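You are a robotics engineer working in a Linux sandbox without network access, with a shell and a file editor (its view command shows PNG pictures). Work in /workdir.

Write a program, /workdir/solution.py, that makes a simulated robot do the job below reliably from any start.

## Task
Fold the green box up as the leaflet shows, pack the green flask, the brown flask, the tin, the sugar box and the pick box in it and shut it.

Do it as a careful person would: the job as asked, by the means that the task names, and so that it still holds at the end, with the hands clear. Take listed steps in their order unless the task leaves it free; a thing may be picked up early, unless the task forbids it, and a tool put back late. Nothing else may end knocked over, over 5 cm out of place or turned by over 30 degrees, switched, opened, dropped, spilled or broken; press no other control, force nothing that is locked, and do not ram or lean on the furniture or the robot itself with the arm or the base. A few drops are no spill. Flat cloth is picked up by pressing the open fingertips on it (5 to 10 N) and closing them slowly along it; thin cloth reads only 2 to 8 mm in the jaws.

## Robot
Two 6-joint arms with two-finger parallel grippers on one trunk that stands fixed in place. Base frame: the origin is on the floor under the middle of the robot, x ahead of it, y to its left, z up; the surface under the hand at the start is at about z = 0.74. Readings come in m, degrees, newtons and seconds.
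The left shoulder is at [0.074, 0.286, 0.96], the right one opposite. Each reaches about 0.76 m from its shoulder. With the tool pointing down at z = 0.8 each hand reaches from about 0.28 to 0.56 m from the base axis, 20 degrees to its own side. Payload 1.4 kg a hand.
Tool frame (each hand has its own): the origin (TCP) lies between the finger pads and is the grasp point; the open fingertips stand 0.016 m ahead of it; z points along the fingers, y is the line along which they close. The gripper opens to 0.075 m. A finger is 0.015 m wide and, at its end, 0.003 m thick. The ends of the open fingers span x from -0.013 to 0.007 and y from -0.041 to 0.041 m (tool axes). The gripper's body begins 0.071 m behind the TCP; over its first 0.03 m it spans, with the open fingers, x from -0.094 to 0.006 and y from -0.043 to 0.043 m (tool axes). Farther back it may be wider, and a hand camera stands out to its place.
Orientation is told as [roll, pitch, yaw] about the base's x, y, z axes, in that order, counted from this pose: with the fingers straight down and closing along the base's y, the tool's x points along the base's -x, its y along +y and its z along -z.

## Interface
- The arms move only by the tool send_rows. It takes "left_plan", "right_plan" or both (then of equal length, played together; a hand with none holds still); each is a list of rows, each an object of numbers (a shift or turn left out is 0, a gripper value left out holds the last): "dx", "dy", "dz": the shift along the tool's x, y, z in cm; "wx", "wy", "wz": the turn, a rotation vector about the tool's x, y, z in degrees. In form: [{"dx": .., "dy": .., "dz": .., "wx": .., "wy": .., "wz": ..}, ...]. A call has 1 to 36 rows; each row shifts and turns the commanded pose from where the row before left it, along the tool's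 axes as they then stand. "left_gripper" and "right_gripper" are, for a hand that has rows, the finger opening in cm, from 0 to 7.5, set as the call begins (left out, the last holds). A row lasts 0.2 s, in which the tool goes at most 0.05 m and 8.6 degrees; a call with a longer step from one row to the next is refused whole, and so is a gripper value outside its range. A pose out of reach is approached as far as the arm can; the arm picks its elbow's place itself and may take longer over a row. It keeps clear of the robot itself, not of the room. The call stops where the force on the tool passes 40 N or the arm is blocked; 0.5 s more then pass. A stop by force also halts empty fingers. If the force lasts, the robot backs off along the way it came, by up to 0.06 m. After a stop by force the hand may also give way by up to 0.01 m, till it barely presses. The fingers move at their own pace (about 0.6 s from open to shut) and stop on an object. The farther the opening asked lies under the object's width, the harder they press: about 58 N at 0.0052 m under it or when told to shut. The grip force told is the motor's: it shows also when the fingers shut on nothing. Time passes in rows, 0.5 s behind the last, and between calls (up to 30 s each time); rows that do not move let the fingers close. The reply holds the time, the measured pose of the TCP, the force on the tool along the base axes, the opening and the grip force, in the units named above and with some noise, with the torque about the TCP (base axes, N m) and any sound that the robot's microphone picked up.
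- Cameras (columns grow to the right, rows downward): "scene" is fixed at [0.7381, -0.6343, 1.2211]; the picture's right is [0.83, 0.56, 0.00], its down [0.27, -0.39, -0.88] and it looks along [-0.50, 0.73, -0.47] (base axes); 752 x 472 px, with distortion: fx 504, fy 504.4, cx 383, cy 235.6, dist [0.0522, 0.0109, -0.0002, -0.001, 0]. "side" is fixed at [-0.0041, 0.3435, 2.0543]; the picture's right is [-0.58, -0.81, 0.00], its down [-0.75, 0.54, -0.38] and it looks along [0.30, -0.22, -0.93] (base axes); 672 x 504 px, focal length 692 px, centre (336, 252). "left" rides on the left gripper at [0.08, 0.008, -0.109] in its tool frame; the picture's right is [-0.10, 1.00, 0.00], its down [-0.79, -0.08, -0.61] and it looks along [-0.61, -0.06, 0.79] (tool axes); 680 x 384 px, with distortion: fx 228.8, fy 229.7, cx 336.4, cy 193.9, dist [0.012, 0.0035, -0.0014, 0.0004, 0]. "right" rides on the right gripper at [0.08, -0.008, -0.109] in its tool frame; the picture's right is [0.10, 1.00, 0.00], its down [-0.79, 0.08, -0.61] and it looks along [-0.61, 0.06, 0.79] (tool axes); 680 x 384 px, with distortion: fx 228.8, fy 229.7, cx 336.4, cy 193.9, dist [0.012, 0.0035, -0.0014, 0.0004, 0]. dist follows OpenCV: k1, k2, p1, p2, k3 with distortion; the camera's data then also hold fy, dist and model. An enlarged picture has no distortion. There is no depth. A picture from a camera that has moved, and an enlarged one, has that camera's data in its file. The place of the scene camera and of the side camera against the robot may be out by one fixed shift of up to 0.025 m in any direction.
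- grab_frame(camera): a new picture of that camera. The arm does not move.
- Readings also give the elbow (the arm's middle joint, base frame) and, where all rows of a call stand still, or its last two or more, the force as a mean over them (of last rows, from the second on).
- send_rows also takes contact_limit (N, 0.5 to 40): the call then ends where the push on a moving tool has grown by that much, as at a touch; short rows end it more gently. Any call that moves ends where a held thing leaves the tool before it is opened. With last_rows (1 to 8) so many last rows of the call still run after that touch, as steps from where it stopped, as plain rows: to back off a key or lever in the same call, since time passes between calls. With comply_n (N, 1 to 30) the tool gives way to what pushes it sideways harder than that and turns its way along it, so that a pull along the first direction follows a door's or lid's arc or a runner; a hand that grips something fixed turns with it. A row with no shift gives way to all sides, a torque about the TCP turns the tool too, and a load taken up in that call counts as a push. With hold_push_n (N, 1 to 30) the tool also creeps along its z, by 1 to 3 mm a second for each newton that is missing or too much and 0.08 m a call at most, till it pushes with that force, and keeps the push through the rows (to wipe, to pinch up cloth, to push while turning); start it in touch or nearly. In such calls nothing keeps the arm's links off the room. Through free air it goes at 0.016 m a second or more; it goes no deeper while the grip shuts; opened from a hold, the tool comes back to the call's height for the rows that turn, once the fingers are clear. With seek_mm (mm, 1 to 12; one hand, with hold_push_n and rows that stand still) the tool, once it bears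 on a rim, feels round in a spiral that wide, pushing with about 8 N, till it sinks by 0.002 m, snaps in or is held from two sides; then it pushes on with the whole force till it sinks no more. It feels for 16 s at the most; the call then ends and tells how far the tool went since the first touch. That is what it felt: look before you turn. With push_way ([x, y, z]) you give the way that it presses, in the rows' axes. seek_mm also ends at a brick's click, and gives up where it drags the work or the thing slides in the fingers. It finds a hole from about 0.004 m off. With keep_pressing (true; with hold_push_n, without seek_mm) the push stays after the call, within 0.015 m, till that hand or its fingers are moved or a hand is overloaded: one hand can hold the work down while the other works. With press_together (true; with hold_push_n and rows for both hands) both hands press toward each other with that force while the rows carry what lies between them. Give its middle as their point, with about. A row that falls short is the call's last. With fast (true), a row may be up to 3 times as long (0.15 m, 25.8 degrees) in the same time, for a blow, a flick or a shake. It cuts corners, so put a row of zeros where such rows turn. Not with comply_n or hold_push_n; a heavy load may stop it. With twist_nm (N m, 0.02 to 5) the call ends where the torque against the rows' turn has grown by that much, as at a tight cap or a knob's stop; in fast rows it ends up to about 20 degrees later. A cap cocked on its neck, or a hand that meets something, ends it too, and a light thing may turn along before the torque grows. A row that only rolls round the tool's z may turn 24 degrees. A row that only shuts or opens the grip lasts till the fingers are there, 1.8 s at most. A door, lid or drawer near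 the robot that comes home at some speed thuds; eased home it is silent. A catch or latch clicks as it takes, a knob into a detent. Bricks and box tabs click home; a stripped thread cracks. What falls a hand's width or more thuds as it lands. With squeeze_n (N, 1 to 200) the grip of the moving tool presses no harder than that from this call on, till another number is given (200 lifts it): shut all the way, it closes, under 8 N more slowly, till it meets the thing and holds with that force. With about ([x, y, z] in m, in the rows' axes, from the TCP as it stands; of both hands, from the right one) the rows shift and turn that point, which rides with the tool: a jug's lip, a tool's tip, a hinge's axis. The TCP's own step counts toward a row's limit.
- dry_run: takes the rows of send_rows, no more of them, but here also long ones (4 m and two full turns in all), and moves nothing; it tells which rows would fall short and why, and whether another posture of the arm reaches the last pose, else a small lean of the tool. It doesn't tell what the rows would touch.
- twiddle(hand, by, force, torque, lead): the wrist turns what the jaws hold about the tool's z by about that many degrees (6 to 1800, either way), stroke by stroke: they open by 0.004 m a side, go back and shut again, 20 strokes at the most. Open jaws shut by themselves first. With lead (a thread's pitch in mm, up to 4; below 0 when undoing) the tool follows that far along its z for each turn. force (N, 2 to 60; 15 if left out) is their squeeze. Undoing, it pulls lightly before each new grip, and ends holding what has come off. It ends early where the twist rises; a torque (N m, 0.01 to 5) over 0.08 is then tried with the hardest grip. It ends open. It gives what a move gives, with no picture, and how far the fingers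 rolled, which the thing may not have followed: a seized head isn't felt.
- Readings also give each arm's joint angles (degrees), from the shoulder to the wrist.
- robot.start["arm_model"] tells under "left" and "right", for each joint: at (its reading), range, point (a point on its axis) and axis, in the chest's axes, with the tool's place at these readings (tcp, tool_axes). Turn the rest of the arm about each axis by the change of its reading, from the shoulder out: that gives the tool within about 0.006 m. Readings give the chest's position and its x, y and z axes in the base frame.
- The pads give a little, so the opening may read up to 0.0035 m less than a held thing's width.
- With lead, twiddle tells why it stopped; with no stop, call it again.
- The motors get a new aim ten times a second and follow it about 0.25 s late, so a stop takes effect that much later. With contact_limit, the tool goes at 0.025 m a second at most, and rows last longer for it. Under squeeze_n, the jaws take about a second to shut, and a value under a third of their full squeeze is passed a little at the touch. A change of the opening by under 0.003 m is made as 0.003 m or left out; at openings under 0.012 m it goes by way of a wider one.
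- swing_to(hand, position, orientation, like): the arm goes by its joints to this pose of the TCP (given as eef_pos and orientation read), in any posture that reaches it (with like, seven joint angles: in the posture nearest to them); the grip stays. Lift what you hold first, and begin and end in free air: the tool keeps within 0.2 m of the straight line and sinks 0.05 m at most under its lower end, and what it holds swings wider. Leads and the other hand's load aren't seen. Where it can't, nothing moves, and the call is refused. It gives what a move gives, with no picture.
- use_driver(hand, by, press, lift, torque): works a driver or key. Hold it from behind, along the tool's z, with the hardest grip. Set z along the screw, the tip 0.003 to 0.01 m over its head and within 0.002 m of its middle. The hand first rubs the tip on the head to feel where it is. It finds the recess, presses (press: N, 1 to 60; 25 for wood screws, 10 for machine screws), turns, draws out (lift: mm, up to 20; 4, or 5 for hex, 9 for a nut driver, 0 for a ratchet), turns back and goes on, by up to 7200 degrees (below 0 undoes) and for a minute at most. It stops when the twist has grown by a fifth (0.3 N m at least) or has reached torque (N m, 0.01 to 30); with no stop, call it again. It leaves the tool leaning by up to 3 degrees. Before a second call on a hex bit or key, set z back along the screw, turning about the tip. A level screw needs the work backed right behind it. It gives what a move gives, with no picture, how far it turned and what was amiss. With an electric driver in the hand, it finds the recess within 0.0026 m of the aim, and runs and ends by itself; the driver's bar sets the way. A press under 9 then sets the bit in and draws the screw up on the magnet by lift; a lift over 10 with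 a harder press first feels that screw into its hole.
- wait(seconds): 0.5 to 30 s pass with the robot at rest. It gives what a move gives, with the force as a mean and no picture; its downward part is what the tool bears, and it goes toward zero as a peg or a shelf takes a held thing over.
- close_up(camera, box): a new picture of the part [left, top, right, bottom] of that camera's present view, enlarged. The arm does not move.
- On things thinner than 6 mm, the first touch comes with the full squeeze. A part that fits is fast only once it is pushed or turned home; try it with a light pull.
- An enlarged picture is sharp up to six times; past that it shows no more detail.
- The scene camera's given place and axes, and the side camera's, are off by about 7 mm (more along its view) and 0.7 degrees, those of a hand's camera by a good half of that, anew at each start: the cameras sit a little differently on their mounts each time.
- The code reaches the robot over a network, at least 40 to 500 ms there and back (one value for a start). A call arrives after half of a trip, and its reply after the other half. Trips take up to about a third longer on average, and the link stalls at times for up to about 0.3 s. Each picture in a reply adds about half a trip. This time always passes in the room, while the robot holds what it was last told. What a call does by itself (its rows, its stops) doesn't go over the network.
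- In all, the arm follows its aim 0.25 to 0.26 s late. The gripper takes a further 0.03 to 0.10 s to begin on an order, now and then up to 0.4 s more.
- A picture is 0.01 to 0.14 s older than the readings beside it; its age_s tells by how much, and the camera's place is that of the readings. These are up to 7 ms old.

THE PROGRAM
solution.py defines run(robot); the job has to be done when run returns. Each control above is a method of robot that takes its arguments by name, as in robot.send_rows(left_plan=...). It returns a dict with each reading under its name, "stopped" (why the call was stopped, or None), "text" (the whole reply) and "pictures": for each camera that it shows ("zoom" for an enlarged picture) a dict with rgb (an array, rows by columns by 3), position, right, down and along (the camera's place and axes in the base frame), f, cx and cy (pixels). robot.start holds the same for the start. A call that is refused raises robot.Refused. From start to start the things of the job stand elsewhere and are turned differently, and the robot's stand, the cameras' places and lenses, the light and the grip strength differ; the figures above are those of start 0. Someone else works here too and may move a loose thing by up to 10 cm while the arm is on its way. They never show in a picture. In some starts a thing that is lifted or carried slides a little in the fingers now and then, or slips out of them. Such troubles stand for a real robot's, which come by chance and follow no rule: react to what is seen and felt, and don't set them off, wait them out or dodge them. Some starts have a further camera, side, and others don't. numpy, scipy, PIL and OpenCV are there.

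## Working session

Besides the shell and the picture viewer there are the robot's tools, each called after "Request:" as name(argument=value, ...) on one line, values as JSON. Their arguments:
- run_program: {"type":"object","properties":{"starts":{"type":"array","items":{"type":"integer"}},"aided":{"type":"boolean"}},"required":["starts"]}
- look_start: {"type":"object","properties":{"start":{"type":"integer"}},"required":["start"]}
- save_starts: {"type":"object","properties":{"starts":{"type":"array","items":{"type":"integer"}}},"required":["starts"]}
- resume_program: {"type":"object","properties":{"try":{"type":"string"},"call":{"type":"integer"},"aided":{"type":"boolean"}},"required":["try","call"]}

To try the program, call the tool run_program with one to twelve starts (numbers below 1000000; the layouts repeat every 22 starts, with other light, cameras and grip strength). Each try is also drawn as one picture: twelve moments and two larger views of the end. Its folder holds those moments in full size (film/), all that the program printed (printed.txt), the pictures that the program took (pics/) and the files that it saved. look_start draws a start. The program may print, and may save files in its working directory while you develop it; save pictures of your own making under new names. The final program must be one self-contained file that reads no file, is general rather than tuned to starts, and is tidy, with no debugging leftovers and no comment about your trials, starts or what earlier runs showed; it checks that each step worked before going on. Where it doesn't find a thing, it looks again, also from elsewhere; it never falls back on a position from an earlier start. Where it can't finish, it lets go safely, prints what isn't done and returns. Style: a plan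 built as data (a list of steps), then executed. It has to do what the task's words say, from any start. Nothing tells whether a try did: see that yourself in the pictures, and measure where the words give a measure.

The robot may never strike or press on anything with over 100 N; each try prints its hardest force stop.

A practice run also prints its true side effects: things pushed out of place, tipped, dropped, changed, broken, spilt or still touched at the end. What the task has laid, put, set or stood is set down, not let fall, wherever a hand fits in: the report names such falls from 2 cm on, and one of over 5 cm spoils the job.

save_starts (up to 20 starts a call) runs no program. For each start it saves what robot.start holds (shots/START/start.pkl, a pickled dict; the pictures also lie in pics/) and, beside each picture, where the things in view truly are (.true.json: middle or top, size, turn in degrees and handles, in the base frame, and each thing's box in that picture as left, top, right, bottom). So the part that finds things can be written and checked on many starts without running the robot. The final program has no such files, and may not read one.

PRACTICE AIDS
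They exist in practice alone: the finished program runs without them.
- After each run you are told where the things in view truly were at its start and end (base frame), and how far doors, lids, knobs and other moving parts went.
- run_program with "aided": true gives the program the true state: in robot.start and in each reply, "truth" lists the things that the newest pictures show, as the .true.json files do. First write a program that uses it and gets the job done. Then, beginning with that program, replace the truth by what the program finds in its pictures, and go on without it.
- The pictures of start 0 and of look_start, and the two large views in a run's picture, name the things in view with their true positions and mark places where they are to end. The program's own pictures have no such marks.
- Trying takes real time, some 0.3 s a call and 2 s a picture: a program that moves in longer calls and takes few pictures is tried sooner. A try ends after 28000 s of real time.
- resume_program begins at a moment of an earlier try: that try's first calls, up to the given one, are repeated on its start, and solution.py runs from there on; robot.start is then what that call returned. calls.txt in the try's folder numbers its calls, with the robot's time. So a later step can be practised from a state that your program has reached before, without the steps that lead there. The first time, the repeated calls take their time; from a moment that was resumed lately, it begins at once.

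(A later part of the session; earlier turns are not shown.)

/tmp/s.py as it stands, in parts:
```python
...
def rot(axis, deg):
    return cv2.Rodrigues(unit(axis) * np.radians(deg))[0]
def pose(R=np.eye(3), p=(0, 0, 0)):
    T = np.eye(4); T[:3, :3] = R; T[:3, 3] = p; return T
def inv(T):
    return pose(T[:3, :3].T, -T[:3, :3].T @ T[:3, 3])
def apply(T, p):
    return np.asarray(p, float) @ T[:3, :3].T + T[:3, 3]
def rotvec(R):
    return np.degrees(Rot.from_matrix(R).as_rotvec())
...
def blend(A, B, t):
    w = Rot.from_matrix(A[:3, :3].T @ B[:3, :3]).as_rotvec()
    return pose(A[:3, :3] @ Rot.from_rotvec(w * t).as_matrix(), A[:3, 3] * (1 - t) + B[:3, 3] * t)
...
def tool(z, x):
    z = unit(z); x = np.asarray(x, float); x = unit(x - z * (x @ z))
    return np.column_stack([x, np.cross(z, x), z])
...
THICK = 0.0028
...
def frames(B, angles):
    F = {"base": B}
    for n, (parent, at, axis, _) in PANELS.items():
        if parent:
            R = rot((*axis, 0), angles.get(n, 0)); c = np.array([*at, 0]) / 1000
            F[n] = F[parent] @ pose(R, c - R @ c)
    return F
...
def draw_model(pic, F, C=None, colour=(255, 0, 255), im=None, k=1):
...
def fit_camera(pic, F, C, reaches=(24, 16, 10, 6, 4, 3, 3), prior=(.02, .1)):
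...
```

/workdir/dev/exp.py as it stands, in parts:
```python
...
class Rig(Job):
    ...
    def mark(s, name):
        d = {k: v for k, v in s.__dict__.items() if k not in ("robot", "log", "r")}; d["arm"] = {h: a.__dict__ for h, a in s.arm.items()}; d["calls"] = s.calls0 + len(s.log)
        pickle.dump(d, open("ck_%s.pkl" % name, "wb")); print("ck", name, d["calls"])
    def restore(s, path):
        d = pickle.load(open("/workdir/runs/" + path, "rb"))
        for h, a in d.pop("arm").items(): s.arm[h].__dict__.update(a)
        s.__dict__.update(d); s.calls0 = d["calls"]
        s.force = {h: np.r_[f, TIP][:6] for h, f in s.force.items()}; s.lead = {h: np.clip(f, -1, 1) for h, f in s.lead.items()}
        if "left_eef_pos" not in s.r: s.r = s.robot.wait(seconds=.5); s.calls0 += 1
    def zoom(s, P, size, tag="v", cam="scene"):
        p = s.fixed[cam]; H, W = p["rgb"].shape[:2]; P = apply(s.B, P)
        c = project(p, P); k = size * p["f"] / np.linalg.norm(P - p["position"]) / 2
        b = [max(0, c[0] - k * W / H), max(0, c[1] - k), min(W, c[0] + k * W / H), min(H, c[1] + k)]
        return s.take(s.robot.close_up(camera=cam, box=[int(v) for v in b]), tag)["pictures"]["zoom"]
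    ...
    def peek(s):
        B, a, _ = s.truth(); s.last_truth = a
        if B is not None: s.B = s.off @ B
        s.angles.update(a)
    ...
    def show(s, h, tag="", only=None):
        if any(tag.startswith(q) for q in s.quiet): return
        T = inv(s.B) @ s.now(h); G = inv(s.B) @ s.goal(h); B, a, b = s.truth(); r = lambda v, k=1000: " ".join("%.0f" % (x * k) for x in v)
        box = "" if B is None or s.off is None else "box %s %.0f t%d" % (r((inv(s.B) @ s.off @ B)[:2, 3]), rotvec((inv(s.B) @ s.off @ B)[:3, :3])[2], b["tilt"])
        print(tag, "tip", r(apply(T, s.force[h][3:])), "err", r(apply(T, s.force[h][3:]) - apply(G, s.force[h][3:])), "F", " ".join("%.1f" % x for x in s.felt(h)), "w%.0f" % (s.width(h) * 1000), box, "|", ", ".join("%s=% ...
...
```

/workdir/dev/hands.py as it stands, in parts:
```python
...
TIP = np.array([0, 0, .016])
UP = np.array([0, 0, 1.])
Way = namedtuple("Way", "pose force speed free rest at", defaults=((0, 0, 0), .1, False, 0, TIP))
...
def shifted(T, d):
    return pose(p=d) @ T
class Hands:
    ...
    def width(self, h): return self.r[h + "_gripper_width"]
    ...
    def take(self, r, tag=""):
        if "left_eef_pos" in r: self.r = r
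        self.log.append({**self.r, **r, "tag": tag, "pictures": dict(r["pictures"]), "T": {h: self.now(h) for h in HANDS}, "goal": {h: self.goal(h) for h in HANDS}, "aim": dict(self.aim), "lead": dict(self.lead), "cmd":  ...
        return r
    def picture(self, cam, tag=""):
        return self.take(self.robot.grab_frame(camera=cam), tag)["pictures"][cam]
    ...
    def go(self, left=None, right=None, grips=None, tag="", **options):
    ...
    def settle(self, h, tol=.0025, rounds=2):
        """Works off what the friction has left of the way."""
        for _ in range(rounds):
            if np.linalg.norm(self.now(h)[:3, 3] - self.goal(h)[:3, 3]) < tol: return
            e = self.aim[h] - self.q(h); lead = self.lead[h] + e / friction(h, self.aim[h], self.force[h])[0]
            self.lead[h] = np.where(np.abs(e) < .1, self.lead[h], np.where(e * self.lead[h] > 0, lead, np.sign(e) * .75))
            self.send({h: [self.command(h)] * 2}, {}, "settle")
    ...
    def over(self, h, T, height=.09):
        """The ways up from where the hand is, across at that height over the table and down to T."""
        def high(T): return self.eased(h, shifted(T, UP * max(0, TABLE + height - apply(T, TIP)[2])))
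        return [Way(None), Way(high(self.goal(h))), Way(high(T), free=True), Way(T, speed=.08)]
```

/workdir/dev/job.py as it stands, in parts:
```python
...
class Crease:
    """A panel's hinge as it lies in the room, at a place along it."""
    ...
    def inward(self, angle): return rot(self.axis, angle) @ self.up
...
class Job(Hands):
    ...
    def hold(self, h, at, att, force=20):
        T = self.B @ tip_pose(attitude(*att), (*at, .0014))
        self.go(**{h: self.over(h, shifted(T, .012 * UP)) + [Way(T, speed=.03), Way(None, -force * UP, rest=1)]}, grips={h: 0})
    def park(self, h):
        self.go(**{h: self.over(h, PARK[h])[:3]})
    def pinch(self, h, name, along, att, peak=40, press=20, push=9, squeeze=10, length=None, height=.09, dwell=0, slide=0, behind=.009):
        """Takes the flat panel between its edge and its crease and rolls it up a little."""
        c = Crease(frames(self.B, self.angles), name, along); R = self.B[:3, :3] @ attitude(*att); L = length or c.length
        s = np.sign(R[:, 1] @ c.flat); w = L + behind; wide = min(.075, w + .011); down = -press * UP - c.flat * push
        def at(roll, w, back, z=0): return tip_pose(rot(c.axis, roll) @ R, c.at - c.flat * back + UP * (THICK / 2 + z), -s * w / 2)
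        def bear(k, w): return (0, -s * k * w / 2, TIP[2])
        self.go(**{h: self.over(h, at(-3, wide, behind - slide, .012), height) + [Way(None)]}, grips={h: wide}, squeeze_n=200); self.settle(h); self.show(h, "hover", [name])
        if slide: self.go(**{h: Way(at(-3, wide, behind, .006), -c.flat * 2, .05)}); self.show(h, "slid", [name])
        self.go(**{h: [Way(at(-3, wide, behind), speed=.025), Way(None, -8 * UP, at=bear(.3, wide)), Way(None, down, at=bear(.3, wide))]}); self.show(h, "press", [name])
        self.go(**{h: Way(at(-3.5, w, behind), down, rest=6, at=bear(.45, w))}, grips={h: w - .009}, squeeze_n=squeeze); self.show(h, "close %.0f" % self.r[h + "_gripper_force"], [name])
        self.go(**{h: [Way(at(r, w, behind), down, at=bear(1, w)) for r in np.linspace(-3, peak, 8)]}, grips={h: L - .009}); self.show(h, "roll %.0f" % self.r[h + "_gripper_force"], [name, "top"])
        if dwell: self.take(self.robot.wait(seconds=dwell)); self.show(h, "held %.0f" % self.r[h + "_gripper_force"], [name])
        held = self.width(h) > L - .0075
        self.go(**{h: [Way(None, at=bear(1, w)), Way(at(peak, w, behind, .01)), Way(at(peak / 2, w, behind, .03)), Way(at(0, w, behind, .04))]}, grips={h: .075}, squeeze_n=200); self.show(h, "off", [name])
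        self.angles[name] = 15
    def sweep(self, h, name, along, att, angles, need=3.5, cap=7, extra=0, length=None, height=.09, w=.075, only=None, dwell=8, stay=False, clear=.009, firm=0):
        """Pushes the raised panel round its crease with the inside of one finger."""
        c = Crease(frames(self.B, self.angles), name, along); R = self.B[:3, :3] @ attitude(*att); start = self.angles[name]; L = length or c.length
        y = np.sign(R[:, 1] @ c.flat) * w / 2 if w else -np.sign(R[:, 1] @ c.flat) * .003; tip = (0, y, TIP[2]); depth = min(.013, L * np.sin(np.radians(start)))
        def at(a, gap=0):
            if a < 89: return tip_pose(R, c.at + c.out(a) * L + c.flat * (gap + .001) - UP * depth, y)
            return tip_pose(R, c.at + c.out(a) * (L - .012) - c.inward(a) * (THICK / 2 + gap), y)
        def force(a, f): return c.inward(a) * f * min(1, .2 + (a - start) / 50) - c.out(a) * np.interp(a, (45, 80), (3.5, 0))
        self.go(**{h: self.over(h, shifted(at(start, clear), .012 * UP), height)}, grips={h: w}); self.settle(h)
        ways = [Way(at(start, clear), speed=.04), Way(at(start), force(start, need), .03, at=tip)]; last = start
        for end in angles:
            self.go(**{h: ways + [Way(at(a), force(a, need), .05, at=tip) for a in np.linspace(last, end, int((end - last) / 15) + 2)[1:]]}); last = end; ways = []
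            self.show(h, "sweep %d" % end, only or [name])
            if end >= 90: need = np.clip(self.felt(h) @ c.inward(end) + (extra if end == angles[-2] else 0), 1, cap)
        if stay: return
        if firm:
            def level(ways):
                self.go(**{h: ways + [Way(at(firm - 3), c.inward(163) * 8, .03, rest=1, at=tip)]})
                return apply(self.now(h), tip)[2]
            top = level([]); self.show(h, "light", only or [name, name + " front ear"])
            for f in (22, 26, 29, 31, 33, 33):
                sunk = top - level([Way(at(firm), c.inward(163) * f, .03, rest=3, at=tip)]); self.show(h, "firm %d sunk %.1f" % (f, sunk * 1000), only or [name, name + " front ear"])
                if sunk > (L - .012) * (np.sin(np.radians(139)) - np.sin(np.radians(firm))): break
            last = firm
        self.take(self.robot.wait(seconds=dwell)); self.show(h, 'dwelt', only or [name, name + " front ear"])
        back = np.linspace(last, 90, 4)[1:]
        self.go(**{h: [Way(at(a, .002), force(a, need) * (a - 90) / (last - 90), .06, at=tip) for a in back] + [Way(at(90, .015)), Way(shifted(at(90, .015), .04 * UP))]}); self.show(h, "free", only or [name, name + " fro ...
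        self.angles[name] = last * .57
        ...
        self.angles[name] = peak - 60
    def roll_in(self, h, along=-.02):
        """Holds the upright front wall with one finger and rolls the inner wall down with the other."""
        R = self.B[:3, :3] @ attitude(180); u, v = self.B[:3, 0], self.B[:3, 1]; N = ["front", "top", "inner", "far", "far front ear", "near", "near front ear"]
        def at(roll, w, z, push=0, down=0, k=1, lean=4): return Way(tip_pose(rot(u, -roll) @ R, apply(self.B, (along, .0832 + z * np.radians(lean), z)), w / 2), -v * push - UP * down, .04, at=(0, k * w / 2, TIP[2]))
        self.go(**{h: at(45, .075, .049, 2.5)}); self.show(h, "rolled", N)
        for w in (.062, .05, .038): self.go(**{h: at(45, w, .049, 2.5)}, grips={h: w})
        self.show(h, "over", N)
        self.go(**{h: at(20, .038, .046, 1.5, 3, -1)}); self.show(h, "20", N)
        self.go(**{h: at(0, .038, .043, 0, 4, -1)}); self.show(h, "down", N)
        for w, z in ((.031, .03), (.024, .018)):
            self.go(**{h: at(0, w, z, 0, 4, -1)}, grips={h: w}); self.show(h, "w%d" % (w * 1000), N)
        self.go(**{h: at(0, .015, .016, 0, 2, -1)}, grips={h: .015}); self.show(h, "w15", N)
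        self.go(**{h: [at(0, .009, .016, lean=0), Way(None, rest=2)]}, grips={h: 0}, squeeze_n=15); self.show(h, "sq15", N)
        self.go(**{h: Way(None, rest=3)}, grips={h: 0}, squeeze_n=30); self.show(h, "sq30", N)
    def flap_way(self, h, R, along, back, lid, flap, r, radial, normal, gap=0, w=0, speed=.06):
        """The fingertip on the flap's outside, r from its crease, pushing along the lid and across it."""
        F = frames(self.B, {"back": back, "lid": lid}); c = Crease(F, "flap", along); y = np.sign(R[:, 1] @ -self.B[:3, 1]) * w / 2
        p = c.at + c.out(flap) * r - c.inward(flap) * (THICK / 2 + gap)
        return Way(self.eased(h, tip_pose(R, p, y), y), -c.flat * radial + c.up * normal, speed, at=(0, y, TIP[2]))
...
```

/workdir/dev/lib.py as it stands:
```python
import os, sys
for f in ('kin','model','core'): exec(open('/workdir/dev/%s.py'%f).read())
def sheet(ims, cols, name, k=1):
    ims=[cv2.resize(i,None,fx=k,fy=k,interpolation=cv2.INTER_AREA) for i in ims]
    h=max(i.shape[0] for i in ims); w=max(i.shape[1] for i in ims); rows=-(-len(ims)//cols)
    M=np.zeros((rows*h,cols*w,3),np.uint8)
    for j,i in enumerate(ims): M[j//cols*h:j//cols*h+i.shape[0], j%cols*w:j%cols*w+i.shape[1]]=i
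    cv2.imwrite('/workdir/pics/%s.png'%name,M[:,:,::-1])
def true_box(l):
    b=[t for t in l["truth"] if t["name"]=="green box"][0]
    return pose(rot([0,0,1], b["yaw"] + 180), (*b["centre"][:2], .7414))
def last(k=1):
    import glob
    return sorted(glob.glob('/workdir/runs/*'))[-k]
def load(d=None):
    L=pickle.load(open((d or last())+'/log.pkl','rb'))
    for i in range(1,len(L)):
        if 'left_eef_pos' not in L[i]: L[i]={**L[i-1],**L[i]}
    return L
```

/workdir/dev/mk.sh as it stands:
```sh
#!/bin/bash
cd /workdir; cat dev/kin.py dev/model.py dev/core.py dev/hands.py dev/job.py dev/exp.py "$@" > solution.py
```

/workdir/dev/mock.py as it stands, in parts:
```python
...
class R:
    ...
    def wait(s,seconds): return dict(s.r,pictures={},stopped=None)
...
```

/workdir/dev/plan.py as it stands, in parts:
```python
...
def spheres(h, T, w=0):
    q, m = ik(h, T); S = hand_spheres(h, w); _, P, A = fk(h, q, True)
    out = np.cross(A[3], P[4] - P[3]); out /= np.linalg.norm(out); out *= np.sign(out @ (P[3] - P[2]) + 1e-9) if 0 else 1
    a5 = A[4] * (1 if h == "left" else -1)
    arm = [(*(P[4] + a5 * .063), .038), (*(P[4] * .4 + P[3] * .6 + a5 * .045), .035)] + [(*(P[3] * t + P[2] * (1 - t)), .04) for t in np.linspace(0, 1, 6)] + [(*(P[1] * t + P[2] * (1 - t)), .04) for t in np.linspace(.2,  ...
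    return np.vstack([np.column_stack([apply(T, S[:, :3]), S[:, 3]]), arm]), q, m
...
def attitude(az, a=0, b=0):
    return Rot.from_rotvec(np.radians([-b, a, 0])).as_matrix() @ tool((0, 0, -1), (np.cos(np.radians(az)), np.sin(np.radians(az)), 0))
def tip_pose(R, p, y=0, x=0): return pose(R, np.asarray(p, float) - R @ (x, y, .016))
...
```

```bash
cd /workdir
cat > dev/p3.py <<'E'
exec(open('/workdir/dev/plan.py').read())
B=pose(p=(.41,.36,.7414))
for u0 in(0,-.03):
  for lean in(0,-15,-25):
    for slide in(0,.1,.18):
        out=[]
        for th in(0,30,50,60,70,80,90):
            c=np.array([0,-.0816,0]);R=rot((1,0,0),th);M=pose(p=(0,slide*th/90,0))@pose(R,c-R@c)
            T=B@M@tip_pose(attitude(180,lean,0),(u0,.0783,.025)); S,q,m=spheres("left",T,.01); out.append("%d:%.0f"%(th,m))
        print(u0,lean,slide,*out,np.round(q))
E
python3 dev/p3.py
```

```text
0 0 0 0:43 30:38 50:21 60:6 70:-14 80:-38 90:-65 [ 30.  90.  27. 153. 150.  90.]
0 0 0.1 0:43 30:41 50:33 60:24 70:8 80:-17 90:-47 [ 18.  74.  61. 135. 162.  90.]
0 0 0.18 0:43 30:43 50:38 60:28 70:18 80:9 90:-42 [  7.  70.  70. 130. 173.  90.]
0 -15 0 0:64 30:59 50:37 60:27 70:15 80:-16 90:-47 [ 34.  75.  60. 135. 161.  90.]
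0 -15 0.1 0:64 30:59 50:39 60:28 70:17 80:8 90:-36 [ 21.  65.  82. 124. 174.  90.]
0 -15 0.18 0:64 30:59 50:42 60:31 70:20 80:11 90:-0 [  9.  46. 133. -88. 174. -90.]
0 -25 0 0:52 30:46 50:37 60:26 70:16 80:9 90:-40 [ 36.  68.  74. 128. 169.  90.]
0 -25 0.1 0:52 30:46 50:42 60:30 70:19 80:9 90:-2 [ 23.  45. 135. -90. 178. -90.]
0 -25 0.18 0:52 30:47 50:43 60:36 70:26 80:18 90:-7 [  9.  44. 141. -95. 164. -90.]
-0.03 0 0 0:47 30:41 50:24 60:9 70:-10 80:-31 90:-52 [ 32.  78.  52. 140. 148.  90.]
-0.03 0 0.1 0:47 30:44 50:36 60:27 70:11 80:-13 90:-39 [ 20.  68.  75. 127. 160.  90.]
-0.03 0 0.18 0:47 30:47 50:38 60:28 70:18 80:10 90:-35 [  8.  64.  83. 123. 172.  90.]
-0.03 -15 0 0:56 30:51 50:37 60:27 70:15 80:-14 90:-41 [ 37.  69.  72. 129. 158.  90.]
-0.03 -15 0.1 0:56 30:51 50:39 60:28 70:17 80:9 90:-30 [ 23.  60.  92. 118. 172.  90.]
-0.03 -15 0.18 0:56 30:51 50:42 60:31 70:20 80:10 90:-6 [ 10.  44. 140. -94. 175. -90.]
-0.03 -25 0 0:45 30:39 50:37 60:25 70:16 80:4 90:-34 [ 39.  64.  84. 122. 166.  90.]
-0.03 -25 0.1 0:45 30:39 50:38 60:30 70:18 80:8 90:-8 [ 25.  44. 142. -96. 180. -90.]
-0.03 -25 0.18 0:45 30:40 50:36 60:33 70:26 80:18 90:-13 [  10.   43.  148. -101.  165.  -90.]
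```

```bash
cd /workdir && python3 - <<'E'
s=open('dev/job.py').read()
s=s.split("    def flap_way")[0]
s+='''    def fold_back(self, h, to, peak=72):
        """Takes the tray by its front wall and tips it over onto the lid, which stays on the table."""
        G = tip_pose(attitude(180, -15, 0), (0, .0783, .026)); c = np.array([0, -.0816, 0]); N = ["back", "lid", "front", "top", "inner"]
        def at(B, a): R = rot((1, 0, 0), a); return B @ pose(p=(0, .0011 * a, 0)) @ pose(R, c - R @ c) @ G
        self.go(**{h: self.over(h, shifted(self.B @ G, .045 * UP))}, grips={h: .035}, squeeze_n=200); self.settle(h)
        self.go(**{h: Way(self.B @ G, speed=.05)}); self.go(**{h: Way(None, rest=5)}, grips={h: 0}, squeeze_n=20); self.show(h, "grip", N)
        for part in ((10, 20, 30), (45, 60, peak)):
            self.go(**{h: [Way(at(self.B, a), -UP * 2) for a in part]}); self.show(h, "tipped", N)
        self.take(self.robot.wait(seconds=6)); self.show(h, "dwelt", N)
        self.go(**{h: [Way(at(blend(to, self.B, a / peak), a)) for a in np.linspace(peak, 0, 6)[1:]]}); self.show(h, "down", N); self.B = to
        self.go(**{h: [Way(None, rest=2), Way(shifted(to @ G, .06 * UP))]}, grips={h: .035}, squeeze_n=200); self.show(h, "free", N)
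'''
s=s.replace("slide=0, behind=.009):","slide=0, behind=.009, lag=-3):").replace("at(-3, wide","at(lag, wide").replace("at(-3.5, w,","at(lag - .5, w,").replace("np.linspace(-3, peak, 8)","np.linspace(lag, peak, 8)")
open('dev/job.py','w').write(s)
E
cat > dev/e5.py <<'E'
@guarded
def run(g):
    g.restore("054_start0/ck_wing1.pkl"); g.quiet = ("hover", "press", "off", "slid", "held", "sweep 100", "dwelt")
    def look(cam, *names):
        keep = dict(g.angles); g.picture(cam); g.peek()
        for n in names: g.angles[n] = max(g.angles[n], 10)
    look("scene"); g.park("left"); g.hold("right", (-.07, -.31), (330, -10, -15))
    g.sweep("left", "far wing", -.215, (270, 0, 0), (100, 160), height=.07, need=6); g.park("left"); g.hold("right", (.07, -.31), (225, -15, -25)); look("side")
    g.pinch("left", "near wing", -.215, (255, 0, 0), lag=-5); look("left", "near wing")
    g.sweep("left", "near wing", -.215, (255, 0, 0), (100, 160), height=.03, need=6); g.park("right"); look("scene"); g.mark("wing2")
    g.pinch("left", "flap", -.02, (180, 0, 0), lag=-5, push=4.5); look("scene", "flap")
    g.hold("left", (0, .0), (180, 0, 5)); look("scene", "flap"); g.mark("pinched")
    g.sweep("right", "flap", -.02, (180, -15, -10), (100, 112), height=.08, need=5); g.park("right"); look("scene"); g.mark("flap")
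    g.fold_back("left", pose(p=(.39, .33, g.B[2, 3]))); g.park("left"); look("scene"); g.show("left"); g.mark("back"); g.zoom((0, -.08, .08), .4)
E
dev/mk.sh dev/e5.py; python3 dev/mock.py runs/054_start0 18
```

```text
mock calls 51 rows 495 cpu 2 | last: ['ck back 247']
```

Request:
resume_program(try="054_start0", call=184, aided=true)

```text
start 0: the program ran to its end; ended at 595 s after 59 calls; force stops 0; side effects: none; picture: runs/055_start0/film.png
truly, at the start (base frame, m): green box middle [0.371, 0.251, 0.741], turned -179.0 degrees; green flask middle [0.387, -0.256, 0.758], turned -86.0 degrees; green box inside top [0.371, 0.249, 0.743], turned -179.0 degrees; brown flask middle [0.311, -0.262, 0.758], turned -86.0 degrees; tin middle [0.519, -0.201, 0.757], turned -86.0 degrees; sugar box middle [0.526, -0.291, 0.758], turned -86.0 degrees; pick box middle [0.456, -0.251, 0.757], turned -86.0 degrees; green box right lid wing middle [0.251, 0.035, 0.741], turned to 0.0 degrees (shut 90.0, open 0.0); green box lid middle [0.373, 0.04, 0.741], turned to 0.0 degrees (shut 90.0, open 0.0); green box right back ear middle [0.239, 0.142, 0.741], turned to 0.0 degrees (shut 90.0, open 0.0); green box back wall middle [0.372, 0.143, 0.741], turned to -0.0 degrees (shut 90.0, open 0.0); green box lid flap middle [0.374, -0.059, 0.741], turned to 0.0 degrees (shut 90.0, open 0.0); kit goods board middle [0.418, -0.254, 0.744], turned -86.0 degrees; green box right side middle [0.238, 0.25, 0.741], turned to 0.0 degrees (shut 90.0, open 0.0); green box left lid wing middle [0.496, 0.038, 0.741], turned to 0.0 degrees (shut 90.0, open 0.0); green box left back ear middle [0.505, 0.145, 0.741], turned to 0.0 degrees (shut 90.0, open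 0.0)
truly, at the end (base frame, m): green box middle [0.397, 0.34, 0.741], turned -180.0 degrees; green flask middle [0.387, -0.256, 0.758], turned -86.0 degrees; green box inside top [0.397, 0.339, 0.743], turned -180.0 degrees; brown flask middle [0.311, -0.262, 0.758], turned -86.0 degrees; tin middle [0.519, -0.201, 0.757], turned -86.0 degrees; sugar box middle [0.526, -0.291, 0.758], turned -86.0 degrees; pick box middle [0.456, -0.251, 0.757], turned -86.0 degrees; green box wall top middle [0.397, 0.419, 0.795], turned to 85.8 degrees (shut 90.0, open 0.0); green box right front ear middle [0.319, 0.419, 0.769], turned to 89.6 degrees (shut 90.0, open 0.0); green box front wall middle [0.397, 0.422, 0.768], turned to 89.5 degrees (shut 90.0, open 0.0); green box inner wall middle [0.397, 0.415, 0.769], turned to 93.4 degrees (shut 90.0, open 0.0); green box right side middle [0.29, 0.34, 0.768], turned to 89.0 degrees (shut 90.0, open 0.0); kit goods board middle [0.418, -0.254, 0.744], turned -86.0 degrees; green box right back ear middle [0.319, 0.257, 0.769], turned to 79.4 degrees (shut 90.0, open 0.0); green box left side middle [0.504, 0.34, 0.768], turned to 89.0 degrees (shut 90.0, open 0.0); green box back wall middle [0.397, 0.232, 0.746], turned to 8.9 degrees (shut 90.0, open 0.0)
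truly, parts that move: green box right lid wing turns from 90 (shut) to 0 (open) degrees: 0 at the start, 0 to 0.4 on the way, 0.4 at the end; green box lid turns from 90 (shut) to 0 (open) degrees: 0 at the start, -0.1 to 23.9 on the way, 6.4 at the end; green box right back ear turns from 90 (shut) to 0 (open) degrees: 0 at the start, 0 to 83.3 on the way, 79.4 at the end; green box back wall turns from 90 (shut) to 0 (open) degrees: -0 at the start, -0 to 30.3 on the way, 8.9 at the end; green box lid flap turns from 90 (shut) to 0 (open) degrees: 0 at the start, 0 to 115 on the way, 67.2 at the end; green box right side turns from 90 (shut) to 0 (open) degrees: 0 at the start, 0 to 89 on the way, 89 at the end; green box left lid wing turns from 90 (shut) to 0 (open) degrees: 0 at the start, 0 to 147.6 on the way, 87.9 at the end; green box left back ear turns from 90 (shut) to 0 (open) degrees: 0 at the start, 0 to 83.3 on the way, 78.9 at the end
sweep 160 tip 79 -215 16 err 7 -0 3 F -1.6 -0.1 -2.1 w75 box 0 0 0 t0 | far wing=146
free tip 85 -214 75 err 5 1 3 F -0.6 -0.1 1.6 w75 box 0 0 0 t0 | far wing=88
close 7 tip -114 -204 0 err -7 7 0 F 9.3 -1.3 -24.3 w50 box 0 0 0 t0 | near wing=0
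roll 0 tip -94 -210 -4 err -1 5 -6 F 7.3 0.4 -14.8 w37 box 0 0 0 t0 | near wing=0
sweep 160 tip -69 -210 10 err 3 5 -3 F -0.0 -0.5 2.6 w75 box 0 0 0 t0 | near wing=0
free tip -79 -222 74 err 3 3 1 F -0.5 -0.8 0.6 w75 box 0 0 0 t0 | near wing=0
ck wing2 212
close 5 tip -18 -298 -2 err 2 -5 -2 F -0.3 4.6 -19.2 w44 box -0 -3 0 t0 | flap=0
roll 6 tip -20 -277 -5 err -0 2 -7 F -0.4 6.5 -17.2 w42 box 0 2 0 t0 | flap=43
ck pinched 222
sweep 112 tip -19 -273 34 err 1 3 4 F -0.5 4.8 -2.3 w75 box -0 0 0 t0 | flap=113
free tip -19 -265 83 err 2 2 4 F -0.3 -0.3 0.2 w75 box -0 0 0 t0 | flap=67
ck flap 231
grip tip -1 79 26 err -1 0 -0 F -0.3 -0.3 1.2 w9 box -0 -2 0 t0 | back=-0, inner=99, lid=0, top=81
tipped tip -0 62 94 err -0 -15 -8 F -1.3 1.5 4.0 w9 box -1 -2 -1 t23 | back=16, inner=98, lid=7, top=82
tipped tip 3 18 158 err 3 -5 -2 F 1.0 1.1 0.0 w19 box 2 -21 -2 t46 | back=22, inner=95, lid=24, top=86
down tip -2 49 30 err 3 2 4 F 0.3 -0.3 -2.0 w9 box -4 -32 -1 t1 | back=9, inner=95, lid=6, top=86
free tip 2 78 87 err 2 -1 1 F -0.3 0.1 -0.0 w35 box 2 -1 -0 t0 | back=9, inner=93, lid=6, top=86
 tip -90 122 179 err 3 1 1 F -0.5 -0.3 -0.5 w35 box 0 0 0 t0 | back=9, far=89, far back ear=79, inner=93, near=89, near back ear=79, top=86
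ck back 242
```

```bash
cd /workdir
python3 - <<'E'
exec(open('dev/lib.py').read())
L=load('runs/055_start0'); ims=[]
for i,l in enumerate(L):
    if 'left' in l['pictures']:
        p=l['pictures']['left']; A=dict(L[i+1]['angles']); A['near wing']=0; A.update(front=89.5,top=81,inner=98); B=L[i+1]['B']
        C=l['T']['left']@l['mount']['left']; F=frames(B,A)
        C2,n,t=fit_camera(p,F,C); M=inv(l['mount']['left'])
        print(i,n,t,'tip err',(apply(C2@M,(0,0,.016))-apply(C@M,(0,0,.016)))*1000,'rot',rotvec(C2[:3,:3]@C[:3,:3].T))
        ims.append(draw_model(p,F,C2,im=draw_model(p,F,C,(255,0,0),k=2),k=2))
sheet(ims,1,'v')
for i in range(14,24):
    l=L[i]; B=l['B']; T=inv(B)@l['T']['left']; w=l['left_gripper_width']
    print(i,np.round(apply(T,[(0,-w/2,.016),(0,w/2,.016)]).ravel()*1000),round(w*1000,1),l['left_gripper_force'],np.round(rotvec(T[:3,:3]@(inv(B)@l['goal']['left'])[:3,:3].T),1))
E
```

```text
20 106 337 tip err [-0.1474  0.6128  0.1317] rot [-0.1747 -0.216  -0.3246]
14 [ -83.   65.  179. -107.  136.  180.] 74.6 0.3 [0.8 0.4 0.3]
15 [ -94. -214.   15. -156. -197.   10.] 64.5 0.1 [ 0.1  0.1 -0.2]
16 [ -90. -212.    4. -152. -195.   -2.] 65.0 1.7 [ 0.8 -0.5  0.6]
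17 [-101. -208.    1. -150. -195.   -2.] 50.2 7.0 [1.5 1.5 0.5]
18 [-100. -208.    1. -127. -200.   24.] 36.9 0.1 [ 2.2 -0.1  1.1]
19 [ -89. -217.   41. -161. -197.   43.] 74.9 0.1 [ 0.3  1.3 -0.3]
20 [ -89. -217.   41. -161. -197.   43.] 74.9 0.1 [ 0.3  1.3 -0.3]
21 [ -85. -235.   14. -157. -215.   14.] 74.9 0.1 [ 0.1 -0.1 -0.3]
22 [  31. -242.   53.  -41. -225.   38.] 74.9 0.0 [ -1.5 -11.3   2. ]
23 [   4. -230.   11.  -69. -210.   10.] 74.9 0.1 [ 1.5 -1.  -0. ]
```

View /workdir/pics/v.png

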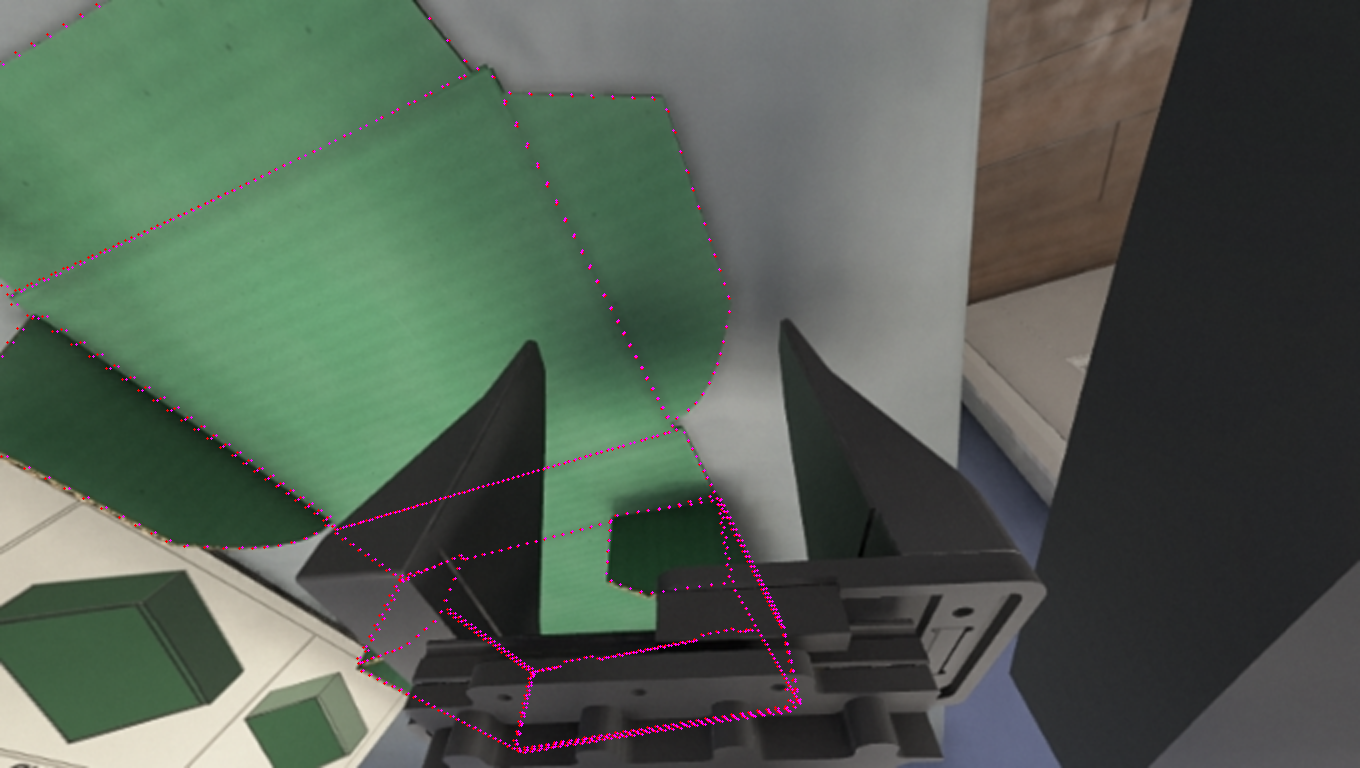

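```bash
cd /workdir && python3 - <<'E'
s=open('dev/job.py').read()
a=s.index("    def pinch("); b=s.index("    def sweep(")
s=s[:a]+'''    def pinch(self, h, name, along, att, peak=42, press=20, push=5, squeeze=11, length=None, height=.09, slide=.008, behind=.009):
        """Takes the flat panel between its edge and its crease and rolls it up a little."""
        c = Crease(frames(self.B, self.angles), name, along); R = self.B[:3, :3] @ attitude(*att); L = length or c.length
        s = np.sign(R[:, 1] @ c.flat); w = L + behind; edge = c.at + c.flat * L - UP * THICK / 2; down = -press * UP - c.flat * push
        def bear(k): return (0, -s * k * w / 2, TIP[2])
        def landing(roll, gap, z=0): return tip_pose(rot(c.axis, roll) @ R, edge + c.flat * gap + UP * z, s * w / 2)
        def rolled(roll, z=0): return tip_pose(rot(c.axis, roll) @ R, c.at - c.flat * behind + UP * (THICK / 2 + z), -s * w / 2)
        self.go(**{h: self.over(h, landing(-6, slide, .015), height) + [Way(None)]}, grips={h: w}, squeeze_n=200); self.settle(h); self.show(h, "hover", [name])
        self.go(**{h: [Way(landing(-6, slide), speed=.03), Way(None, -4 * UP, at=bear(-1)), Way(landing(-6, -.001), -4 * UP - c.flat * 4, .03, rest=1, at=bear(-1))]}); self.show(h, "slid", [name])
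        self.go(**{h: Way(rolled(-4), down, at=bear(.4))}); self.show(h, "press", [name])
        self.go(**{h: Way(None, down, rest=4, at=bear(.4))}, grips={h: L - .009}, squeeze_n=squeeze); self.show(h, "close %.0f" % self.r[h + "_gripper_force"], [name])
        self.go(**{h: [Way(rolled(r), down, at=bear(np.interp(r, (-4, -1), (.4, 1)))) for r in (*range(-3, 5), 6, 9, *np.linspace(14, peak, 6))]}); self.show(h, "roll %.0f" % self.r[h + "_gripper_force"], [name, "top", "inner"])
        held = self.width(h) > L - .0075
        self.go(**{h: [Way(None, at=bear(1)), Way(rolled(peak, .01)), Way(rolled(peak / 2, .03)), Way(rolled(0, .04))]}, grips={h: .075}, squeeze_n=200); self.show(h, "off", [name])
        self.angles[name] = 15
'''+s[b:]
s=s.replace("    def roll_in(",'''    def press_ear(self, h, name, peak=163):
        """Presses the turned ear on toward its side wall with the shut fingers."""
        side = name.split()[0]; s = 1 if side == "far" else -1; start = self.angles[name]
        c = Crease(frames(self.B, {side: 89}), name, s * .1454); down = -np.sign(c.axis[2]) * c.axis
        def at(a, gap=0, z=0, push=0): return Way(tip_pose(tool(down, s * c.out(a)), c.at + c.out(a) * (.034 + s * .004) - c.inward(a) * (.008 + gap) - down * z), c.inward(a) * push)
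        self.go(**{h: self.over(h, at(start, .009, .025).pose)}, grips={h: 0}); self.settle(h)
        self.go(**{h: [at(start, .009), at(start)] + [at(a, push=np.interp(a, (start, peak), (.5, 1.5))) for a in np.linspace(start, peak, 8)[1:]]}); self.show(h, "pressed", [name, side])
        self.take(self.robot.wait(seconds=5))
        self.go(**{h: [at(a) for a in np.linspace(peak, 85, 5)[1:]] + [at(85, .005), at(85, .005, .035)]}); self.show(h, "free", [name, side])
    def roll_in(''')
s=s.replace("grips={h: 0}, squeeze_n=20); self.show(h, \"grip\"","grips={h: 0}, squeeze_n=30); self.show(h, \"grip\"")
open('dev/job.py','w').write(s)
E
cat > dev/e5.py <<'E'
@guarded
def run(g):
    g.restore("054_start0/ck_wing1.pkl"); g.quiet = ("hover", "off", "held", "sweep 100", "dwelt")
    def look(cam, *names):
        keep = dict(g.angles); g.picture(cam); g.peek()
        for n in names: g.angles[n] = max(g.angles[n], 10)
    look("scene"); g.park("left"); g.hold("right", (-.07, -.31), (330, -10, -15))
    g.sweep("left", "far wing", -.215, (270, 0, 0), (100, 162), height=.07, need=6)
    for n in ("far back ear", "near back ear"): look("side"); g.press_ear("left", n)
    g.park("left"); g.hold("right", (.07, -.31), (225, -15, -25)); look("side"); g.mark("ears")
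    g.pinch("left", "near wing", -.228, (255, 0, 0)); look("left", "near wing")
    g.sweep("left", "near wing", -.228, (255, 0, 0), (100, 162), height=.03, need=6); g.park("right"); look("scene"); g.mark("wing2")
    g.pinch("left", "flap", -.02, (180, 0, 0)); look("scene", "flap")
    g.hold("left", (0, .0), (180, 0, 5)); look("scene", "flap"); g.mark("pinched")
    g.sweep("right", "flap", -.02, (180, -15, -10), (100, 116), height=.08, need=5); g.park("right"); look("scene"); g.mark("flap")
    g.fold_back("left", pose(p=(.39, .33, g.B[2, 3]))); g.park("left"); look("scene"); g.show("left"); g.mark("back"); g.zoom((0, -.08, .08), .4)
E
dev/mk.sh dev/e5.py; python3 dev/mock.py runs/054_start0 18
```

```text
mock calls 63 rows 617 cpu 3 | last: ['ck back 263']
```

Request:
resume_program(try="054_start0", call=184, aided=true)

```text
start 0: the program ran to its end; ended at 644 s after 70 calls; force stops 0; side effects: none; picture: runs/056_start0/film.png
truly, at the start (base frame, m): green box middle [0.371, 0.251, 0.741], turned -179.0 degrees; green flask middle [0.387, -0.256, 0.758], turned -86.0 degrees; green box inside top [0.371, 0.249, 0.743], turned -179.0 degrees; brown flask middle [0.311, -0.262, 0.758], turned -86.0 degrees; tin middle [0.519, -0.201, 0.757], turned -86.0 degrees; sugar box middle [0.526, -0.291, 0.758], turned -86.0 degrees; pick box middle [0.456, -0.251, 0.757], turned -86.0 degrees; green box right lid wing middle [0.251, 0.035, 0.741], turned to 0.0 degrees (shut 90.0, open 0.0); green box lid middle [0.373, 0.04, 0.741], turned to 0.0 degrees (shut 90.0, open 0.0); green box right back ear middle [0.239, 0.142, 0.741], turned to 0.0 degrees (shut 90.0, open 0.0); green box back wall middle [0.372, 0.143, 0.741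], turned to -0.0 degrees (shut 90.0, open 0.0); green box lid flap middle [0.374, -0.059, 0.741], turned to 0.0 degrees (shut 90.0, open 0.0); kit goods board middle [0.418, -0.254, 0.744], turned -86.0 degrees; green box right side middle [0.238, 0.25, 0.741], turned to 0.0 degrees (shut 90.0, open 0.0); green box left lid wing middle [0.496, 0.038, 0.741], turned to 0.0 degrees (shut 90.0, open 0.0); green box left back ear middle [0.505, 0.145, 0.741], turned to 0.0 degrees (shut 90.0, open 0.0)
truly, at the end (base frame, m): green box middle [0.393, 0.342, 0.741], turned 180.0 degrees; green flask middle [0.387, -0.256, 0.758], turned -86.0 degrees; green box inside top [0.393, 0.34, 0.743], turned 180.0 degrees; brown flask middle [0.311, -0.262, 0.758], turned -86.0 degrees; tin middle [0.519, -0.201, 0.757], turned -86.0 degrees; sugar box middle [0.526, -0.291, 0.758], turned -86.0 degrees; pick box middle [0.456, -0.251, 0.757], turned -86.0 degrees; green box wall top middle [0.393, 0.42, 0.795], turned to 83.8 degrees (shut 90.0, open 0.0); green box right front ear middle [0.315, 0.42, 0.769], turned to 89.6 degrees (shut 90.0, open 0.0); green box front wall middle [0.393, 0.423, 0.768], turned to 89.5 degrees (shut 90.0, open 0.0); green box inner wall middle [0.393, 0.416, 0.769], turned to 95.4 degrees (shut 90.0, open 0.0); green box right side middle [0.286, 0.342, 0.768], turned to 89.0 degrees (shut 90.0, open 0.0); kit goods board middle [0.418, -0.254, 0.744], turned -86.0 degrees; green box right back ear middle [0.315, 0.266, 0.769], turned to 95.4 degrees (shut 90.0, open 0.0); green box left side middle [0.5, 0.342, 0.768], turned to 89.0 degrees (shut 90.0, open 0.0); green box back wall middle [0.393, 0.236, 0.753], turned to 26.5 degrees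 (shut 90.0, open 0.0)
truly, parts that move: green box right lid wing turns from 90 (shut) to 0 (open) degrees: 0 at the start, 0 to 166.7 on the way, 99.2 at the end; green box lid turns from 90 (shut) to 0 (open) degrees: 0 at the start, -0.7 to 7.4 on the way, -0.7 at the end; green box right back ear turns from 90 (shut) to 0 (open) degrees: 0 at the start, 0 to 164.3 on the way, 95.4 at the end; green box back wall turns from 90 (shut) to 0 (open) degrees: -0 at the start, -0 to 65.6 on the way, 26.5 at the end; green box lid flap turns from 90 (shut) to 0 (open) degrees: 0 at the start, 0 to 119.4 on the way, 70 at the end; green box right side turns from 90 (shut) to 0 (open) degrees: 0 at the start, 0 to 89 on the way, 89 at the end; green box left lid wing turns from 90 (shut) to 0 (open) degrees: 0 at the start, 0 to 147.9 on the way, 87.9 at the end; green box left back ear turns from 90 (shut) to 0 (open) degrees: 0 at the start, 0 to 163.1 on the way, 94.8 at the end
sweep 162 tip 79 -215 17 err 8 -0 5 F -1.0 -0.5 -4.0 w75 box 0 0 0 t0 | far wing=144
free tip 84 -214 75 err 3 1 2 F -0.4 -0.1 0.9 w75 box 0 0 0 t0 | far wing=88
pressed tip 91 -44 41 err 3 1 1 F 1.2 0.3 0.5 w0 box 0 0 0 t0 | far=89, far back ear=161
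free tip 76 -94 78 err 6 1 4 F -0.7 -0.1 -1.3 w0 box 0 0 0 t0 | far=89, far back ear=96
pressed tip -94 -52 39 err -4 -0 -0 F -0.8 0.1 -1.3 w0 box 0 0 0 t0 | near=89, near back ear=164
free tip -75 -96 76 err 4 -2 1 F -0.6 0.5 -0.4 w0 box 0 0 0 t0 | near=89, near back ear=97
ck ears 210
slid tip -146 -224 -0 err -0 4 1 F 3.8 -0.9 -5.8 w54 box 0 0 0 t0 | near wing=0
press tip -111 -232 1 err -2 -8 0 F 4.5 1.4 -17.5 w54 box 0 0 0 t0 | near wing=0
close 9 tip -113 -231 0 err -4 -7 0 F 4.7 1.6 -17.4 w46 box 0 0 0 t0 | near wing=0
roll 12 tip -96 -234 -2 err -3 -6 -3 F 5.4 2.7 -14.6 w42 box 0 0 0 t0 | near wing=46
sweep 162 tip -66 -222 10 err 5 6 -2 F 0.5 -0.6 -0.4 w75 box 9 2 -2 t0 | near wing=165
free tip -79 -235 73 err 3 2 0 F -0.7 -0.2 1.8 w75 box 9 2 -2 t0 | near wing=99
ck wing2 224
slid tip -19 -328 -1 err 1 2 1 F -0.1 3.9 -1.5 w53 box 0 0 0 t0 | flap=-0
press tip -19 -292 -2 err 1 3 -2 F -0.1 4.3 -17.8 w53 box 0 0 0 t0 | flap=0
close 10 tip -19 -292 -2 err 1 3 -2 F -0.1 4.3 -17.6 w52 box 0 0 0 t0 | flap=0
roll 8 tip -19 -273 -4 err 1 5 -6 F 0.1 5.3 -18.8 w41 box 1 7 0 t0 | flap=43
ck pinched 233
sweep 116 tip -19 -272 32 err 1 2 3 F -0.1 4.7 -2.9 w75 box -0 1 -0 t0 | flap=116
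free tip -20 -264 84 err 1 3 6 F -0.1 -0.3 0.2 w75 box -0 1 -0 t0 | flap=70
ck flap 241
grip tip -1 78 25 err -1 -1 -1 F -1.0 -0.3 3.1 w9 box -1 -1 -0 t0 | back=0, inner=99, lid=-0, top=82
tipped tip -1 64 93 err -1 -13 -10 F -1.7 0.3 5.2 w9 box -2 -0 -1 t23 | back=15, inner=98, lid=7, top=83
tipped tip 4 16 156 err 4 -6 -4 F -0.9 1.6 -0.2 w10 box 4 2 -2 t65 | back=65, inner=97, lid=0, top=84
down tip -17 43 27 err -2 4 1 F -0.1 -1.0 0.7 w9 box -15 -37 1 t1 | back=27, inner=97, lid=-1, top=84
free tip 1 80 85 err 1 2 -1 F -0.7 -0.5 1.5 w35 box -2 1 -0 t0 | back=26, inner=95, lid=-1, top=84
 tip -84 122 178 err 5 4 -0 F -0.6 -0.5 0.4 w35 box 0 0 -0 t0 | back=26, far=89, far back ear=95, inner=95, near=89, near back ear=95, near wing=99, top=84
ck back 253
```

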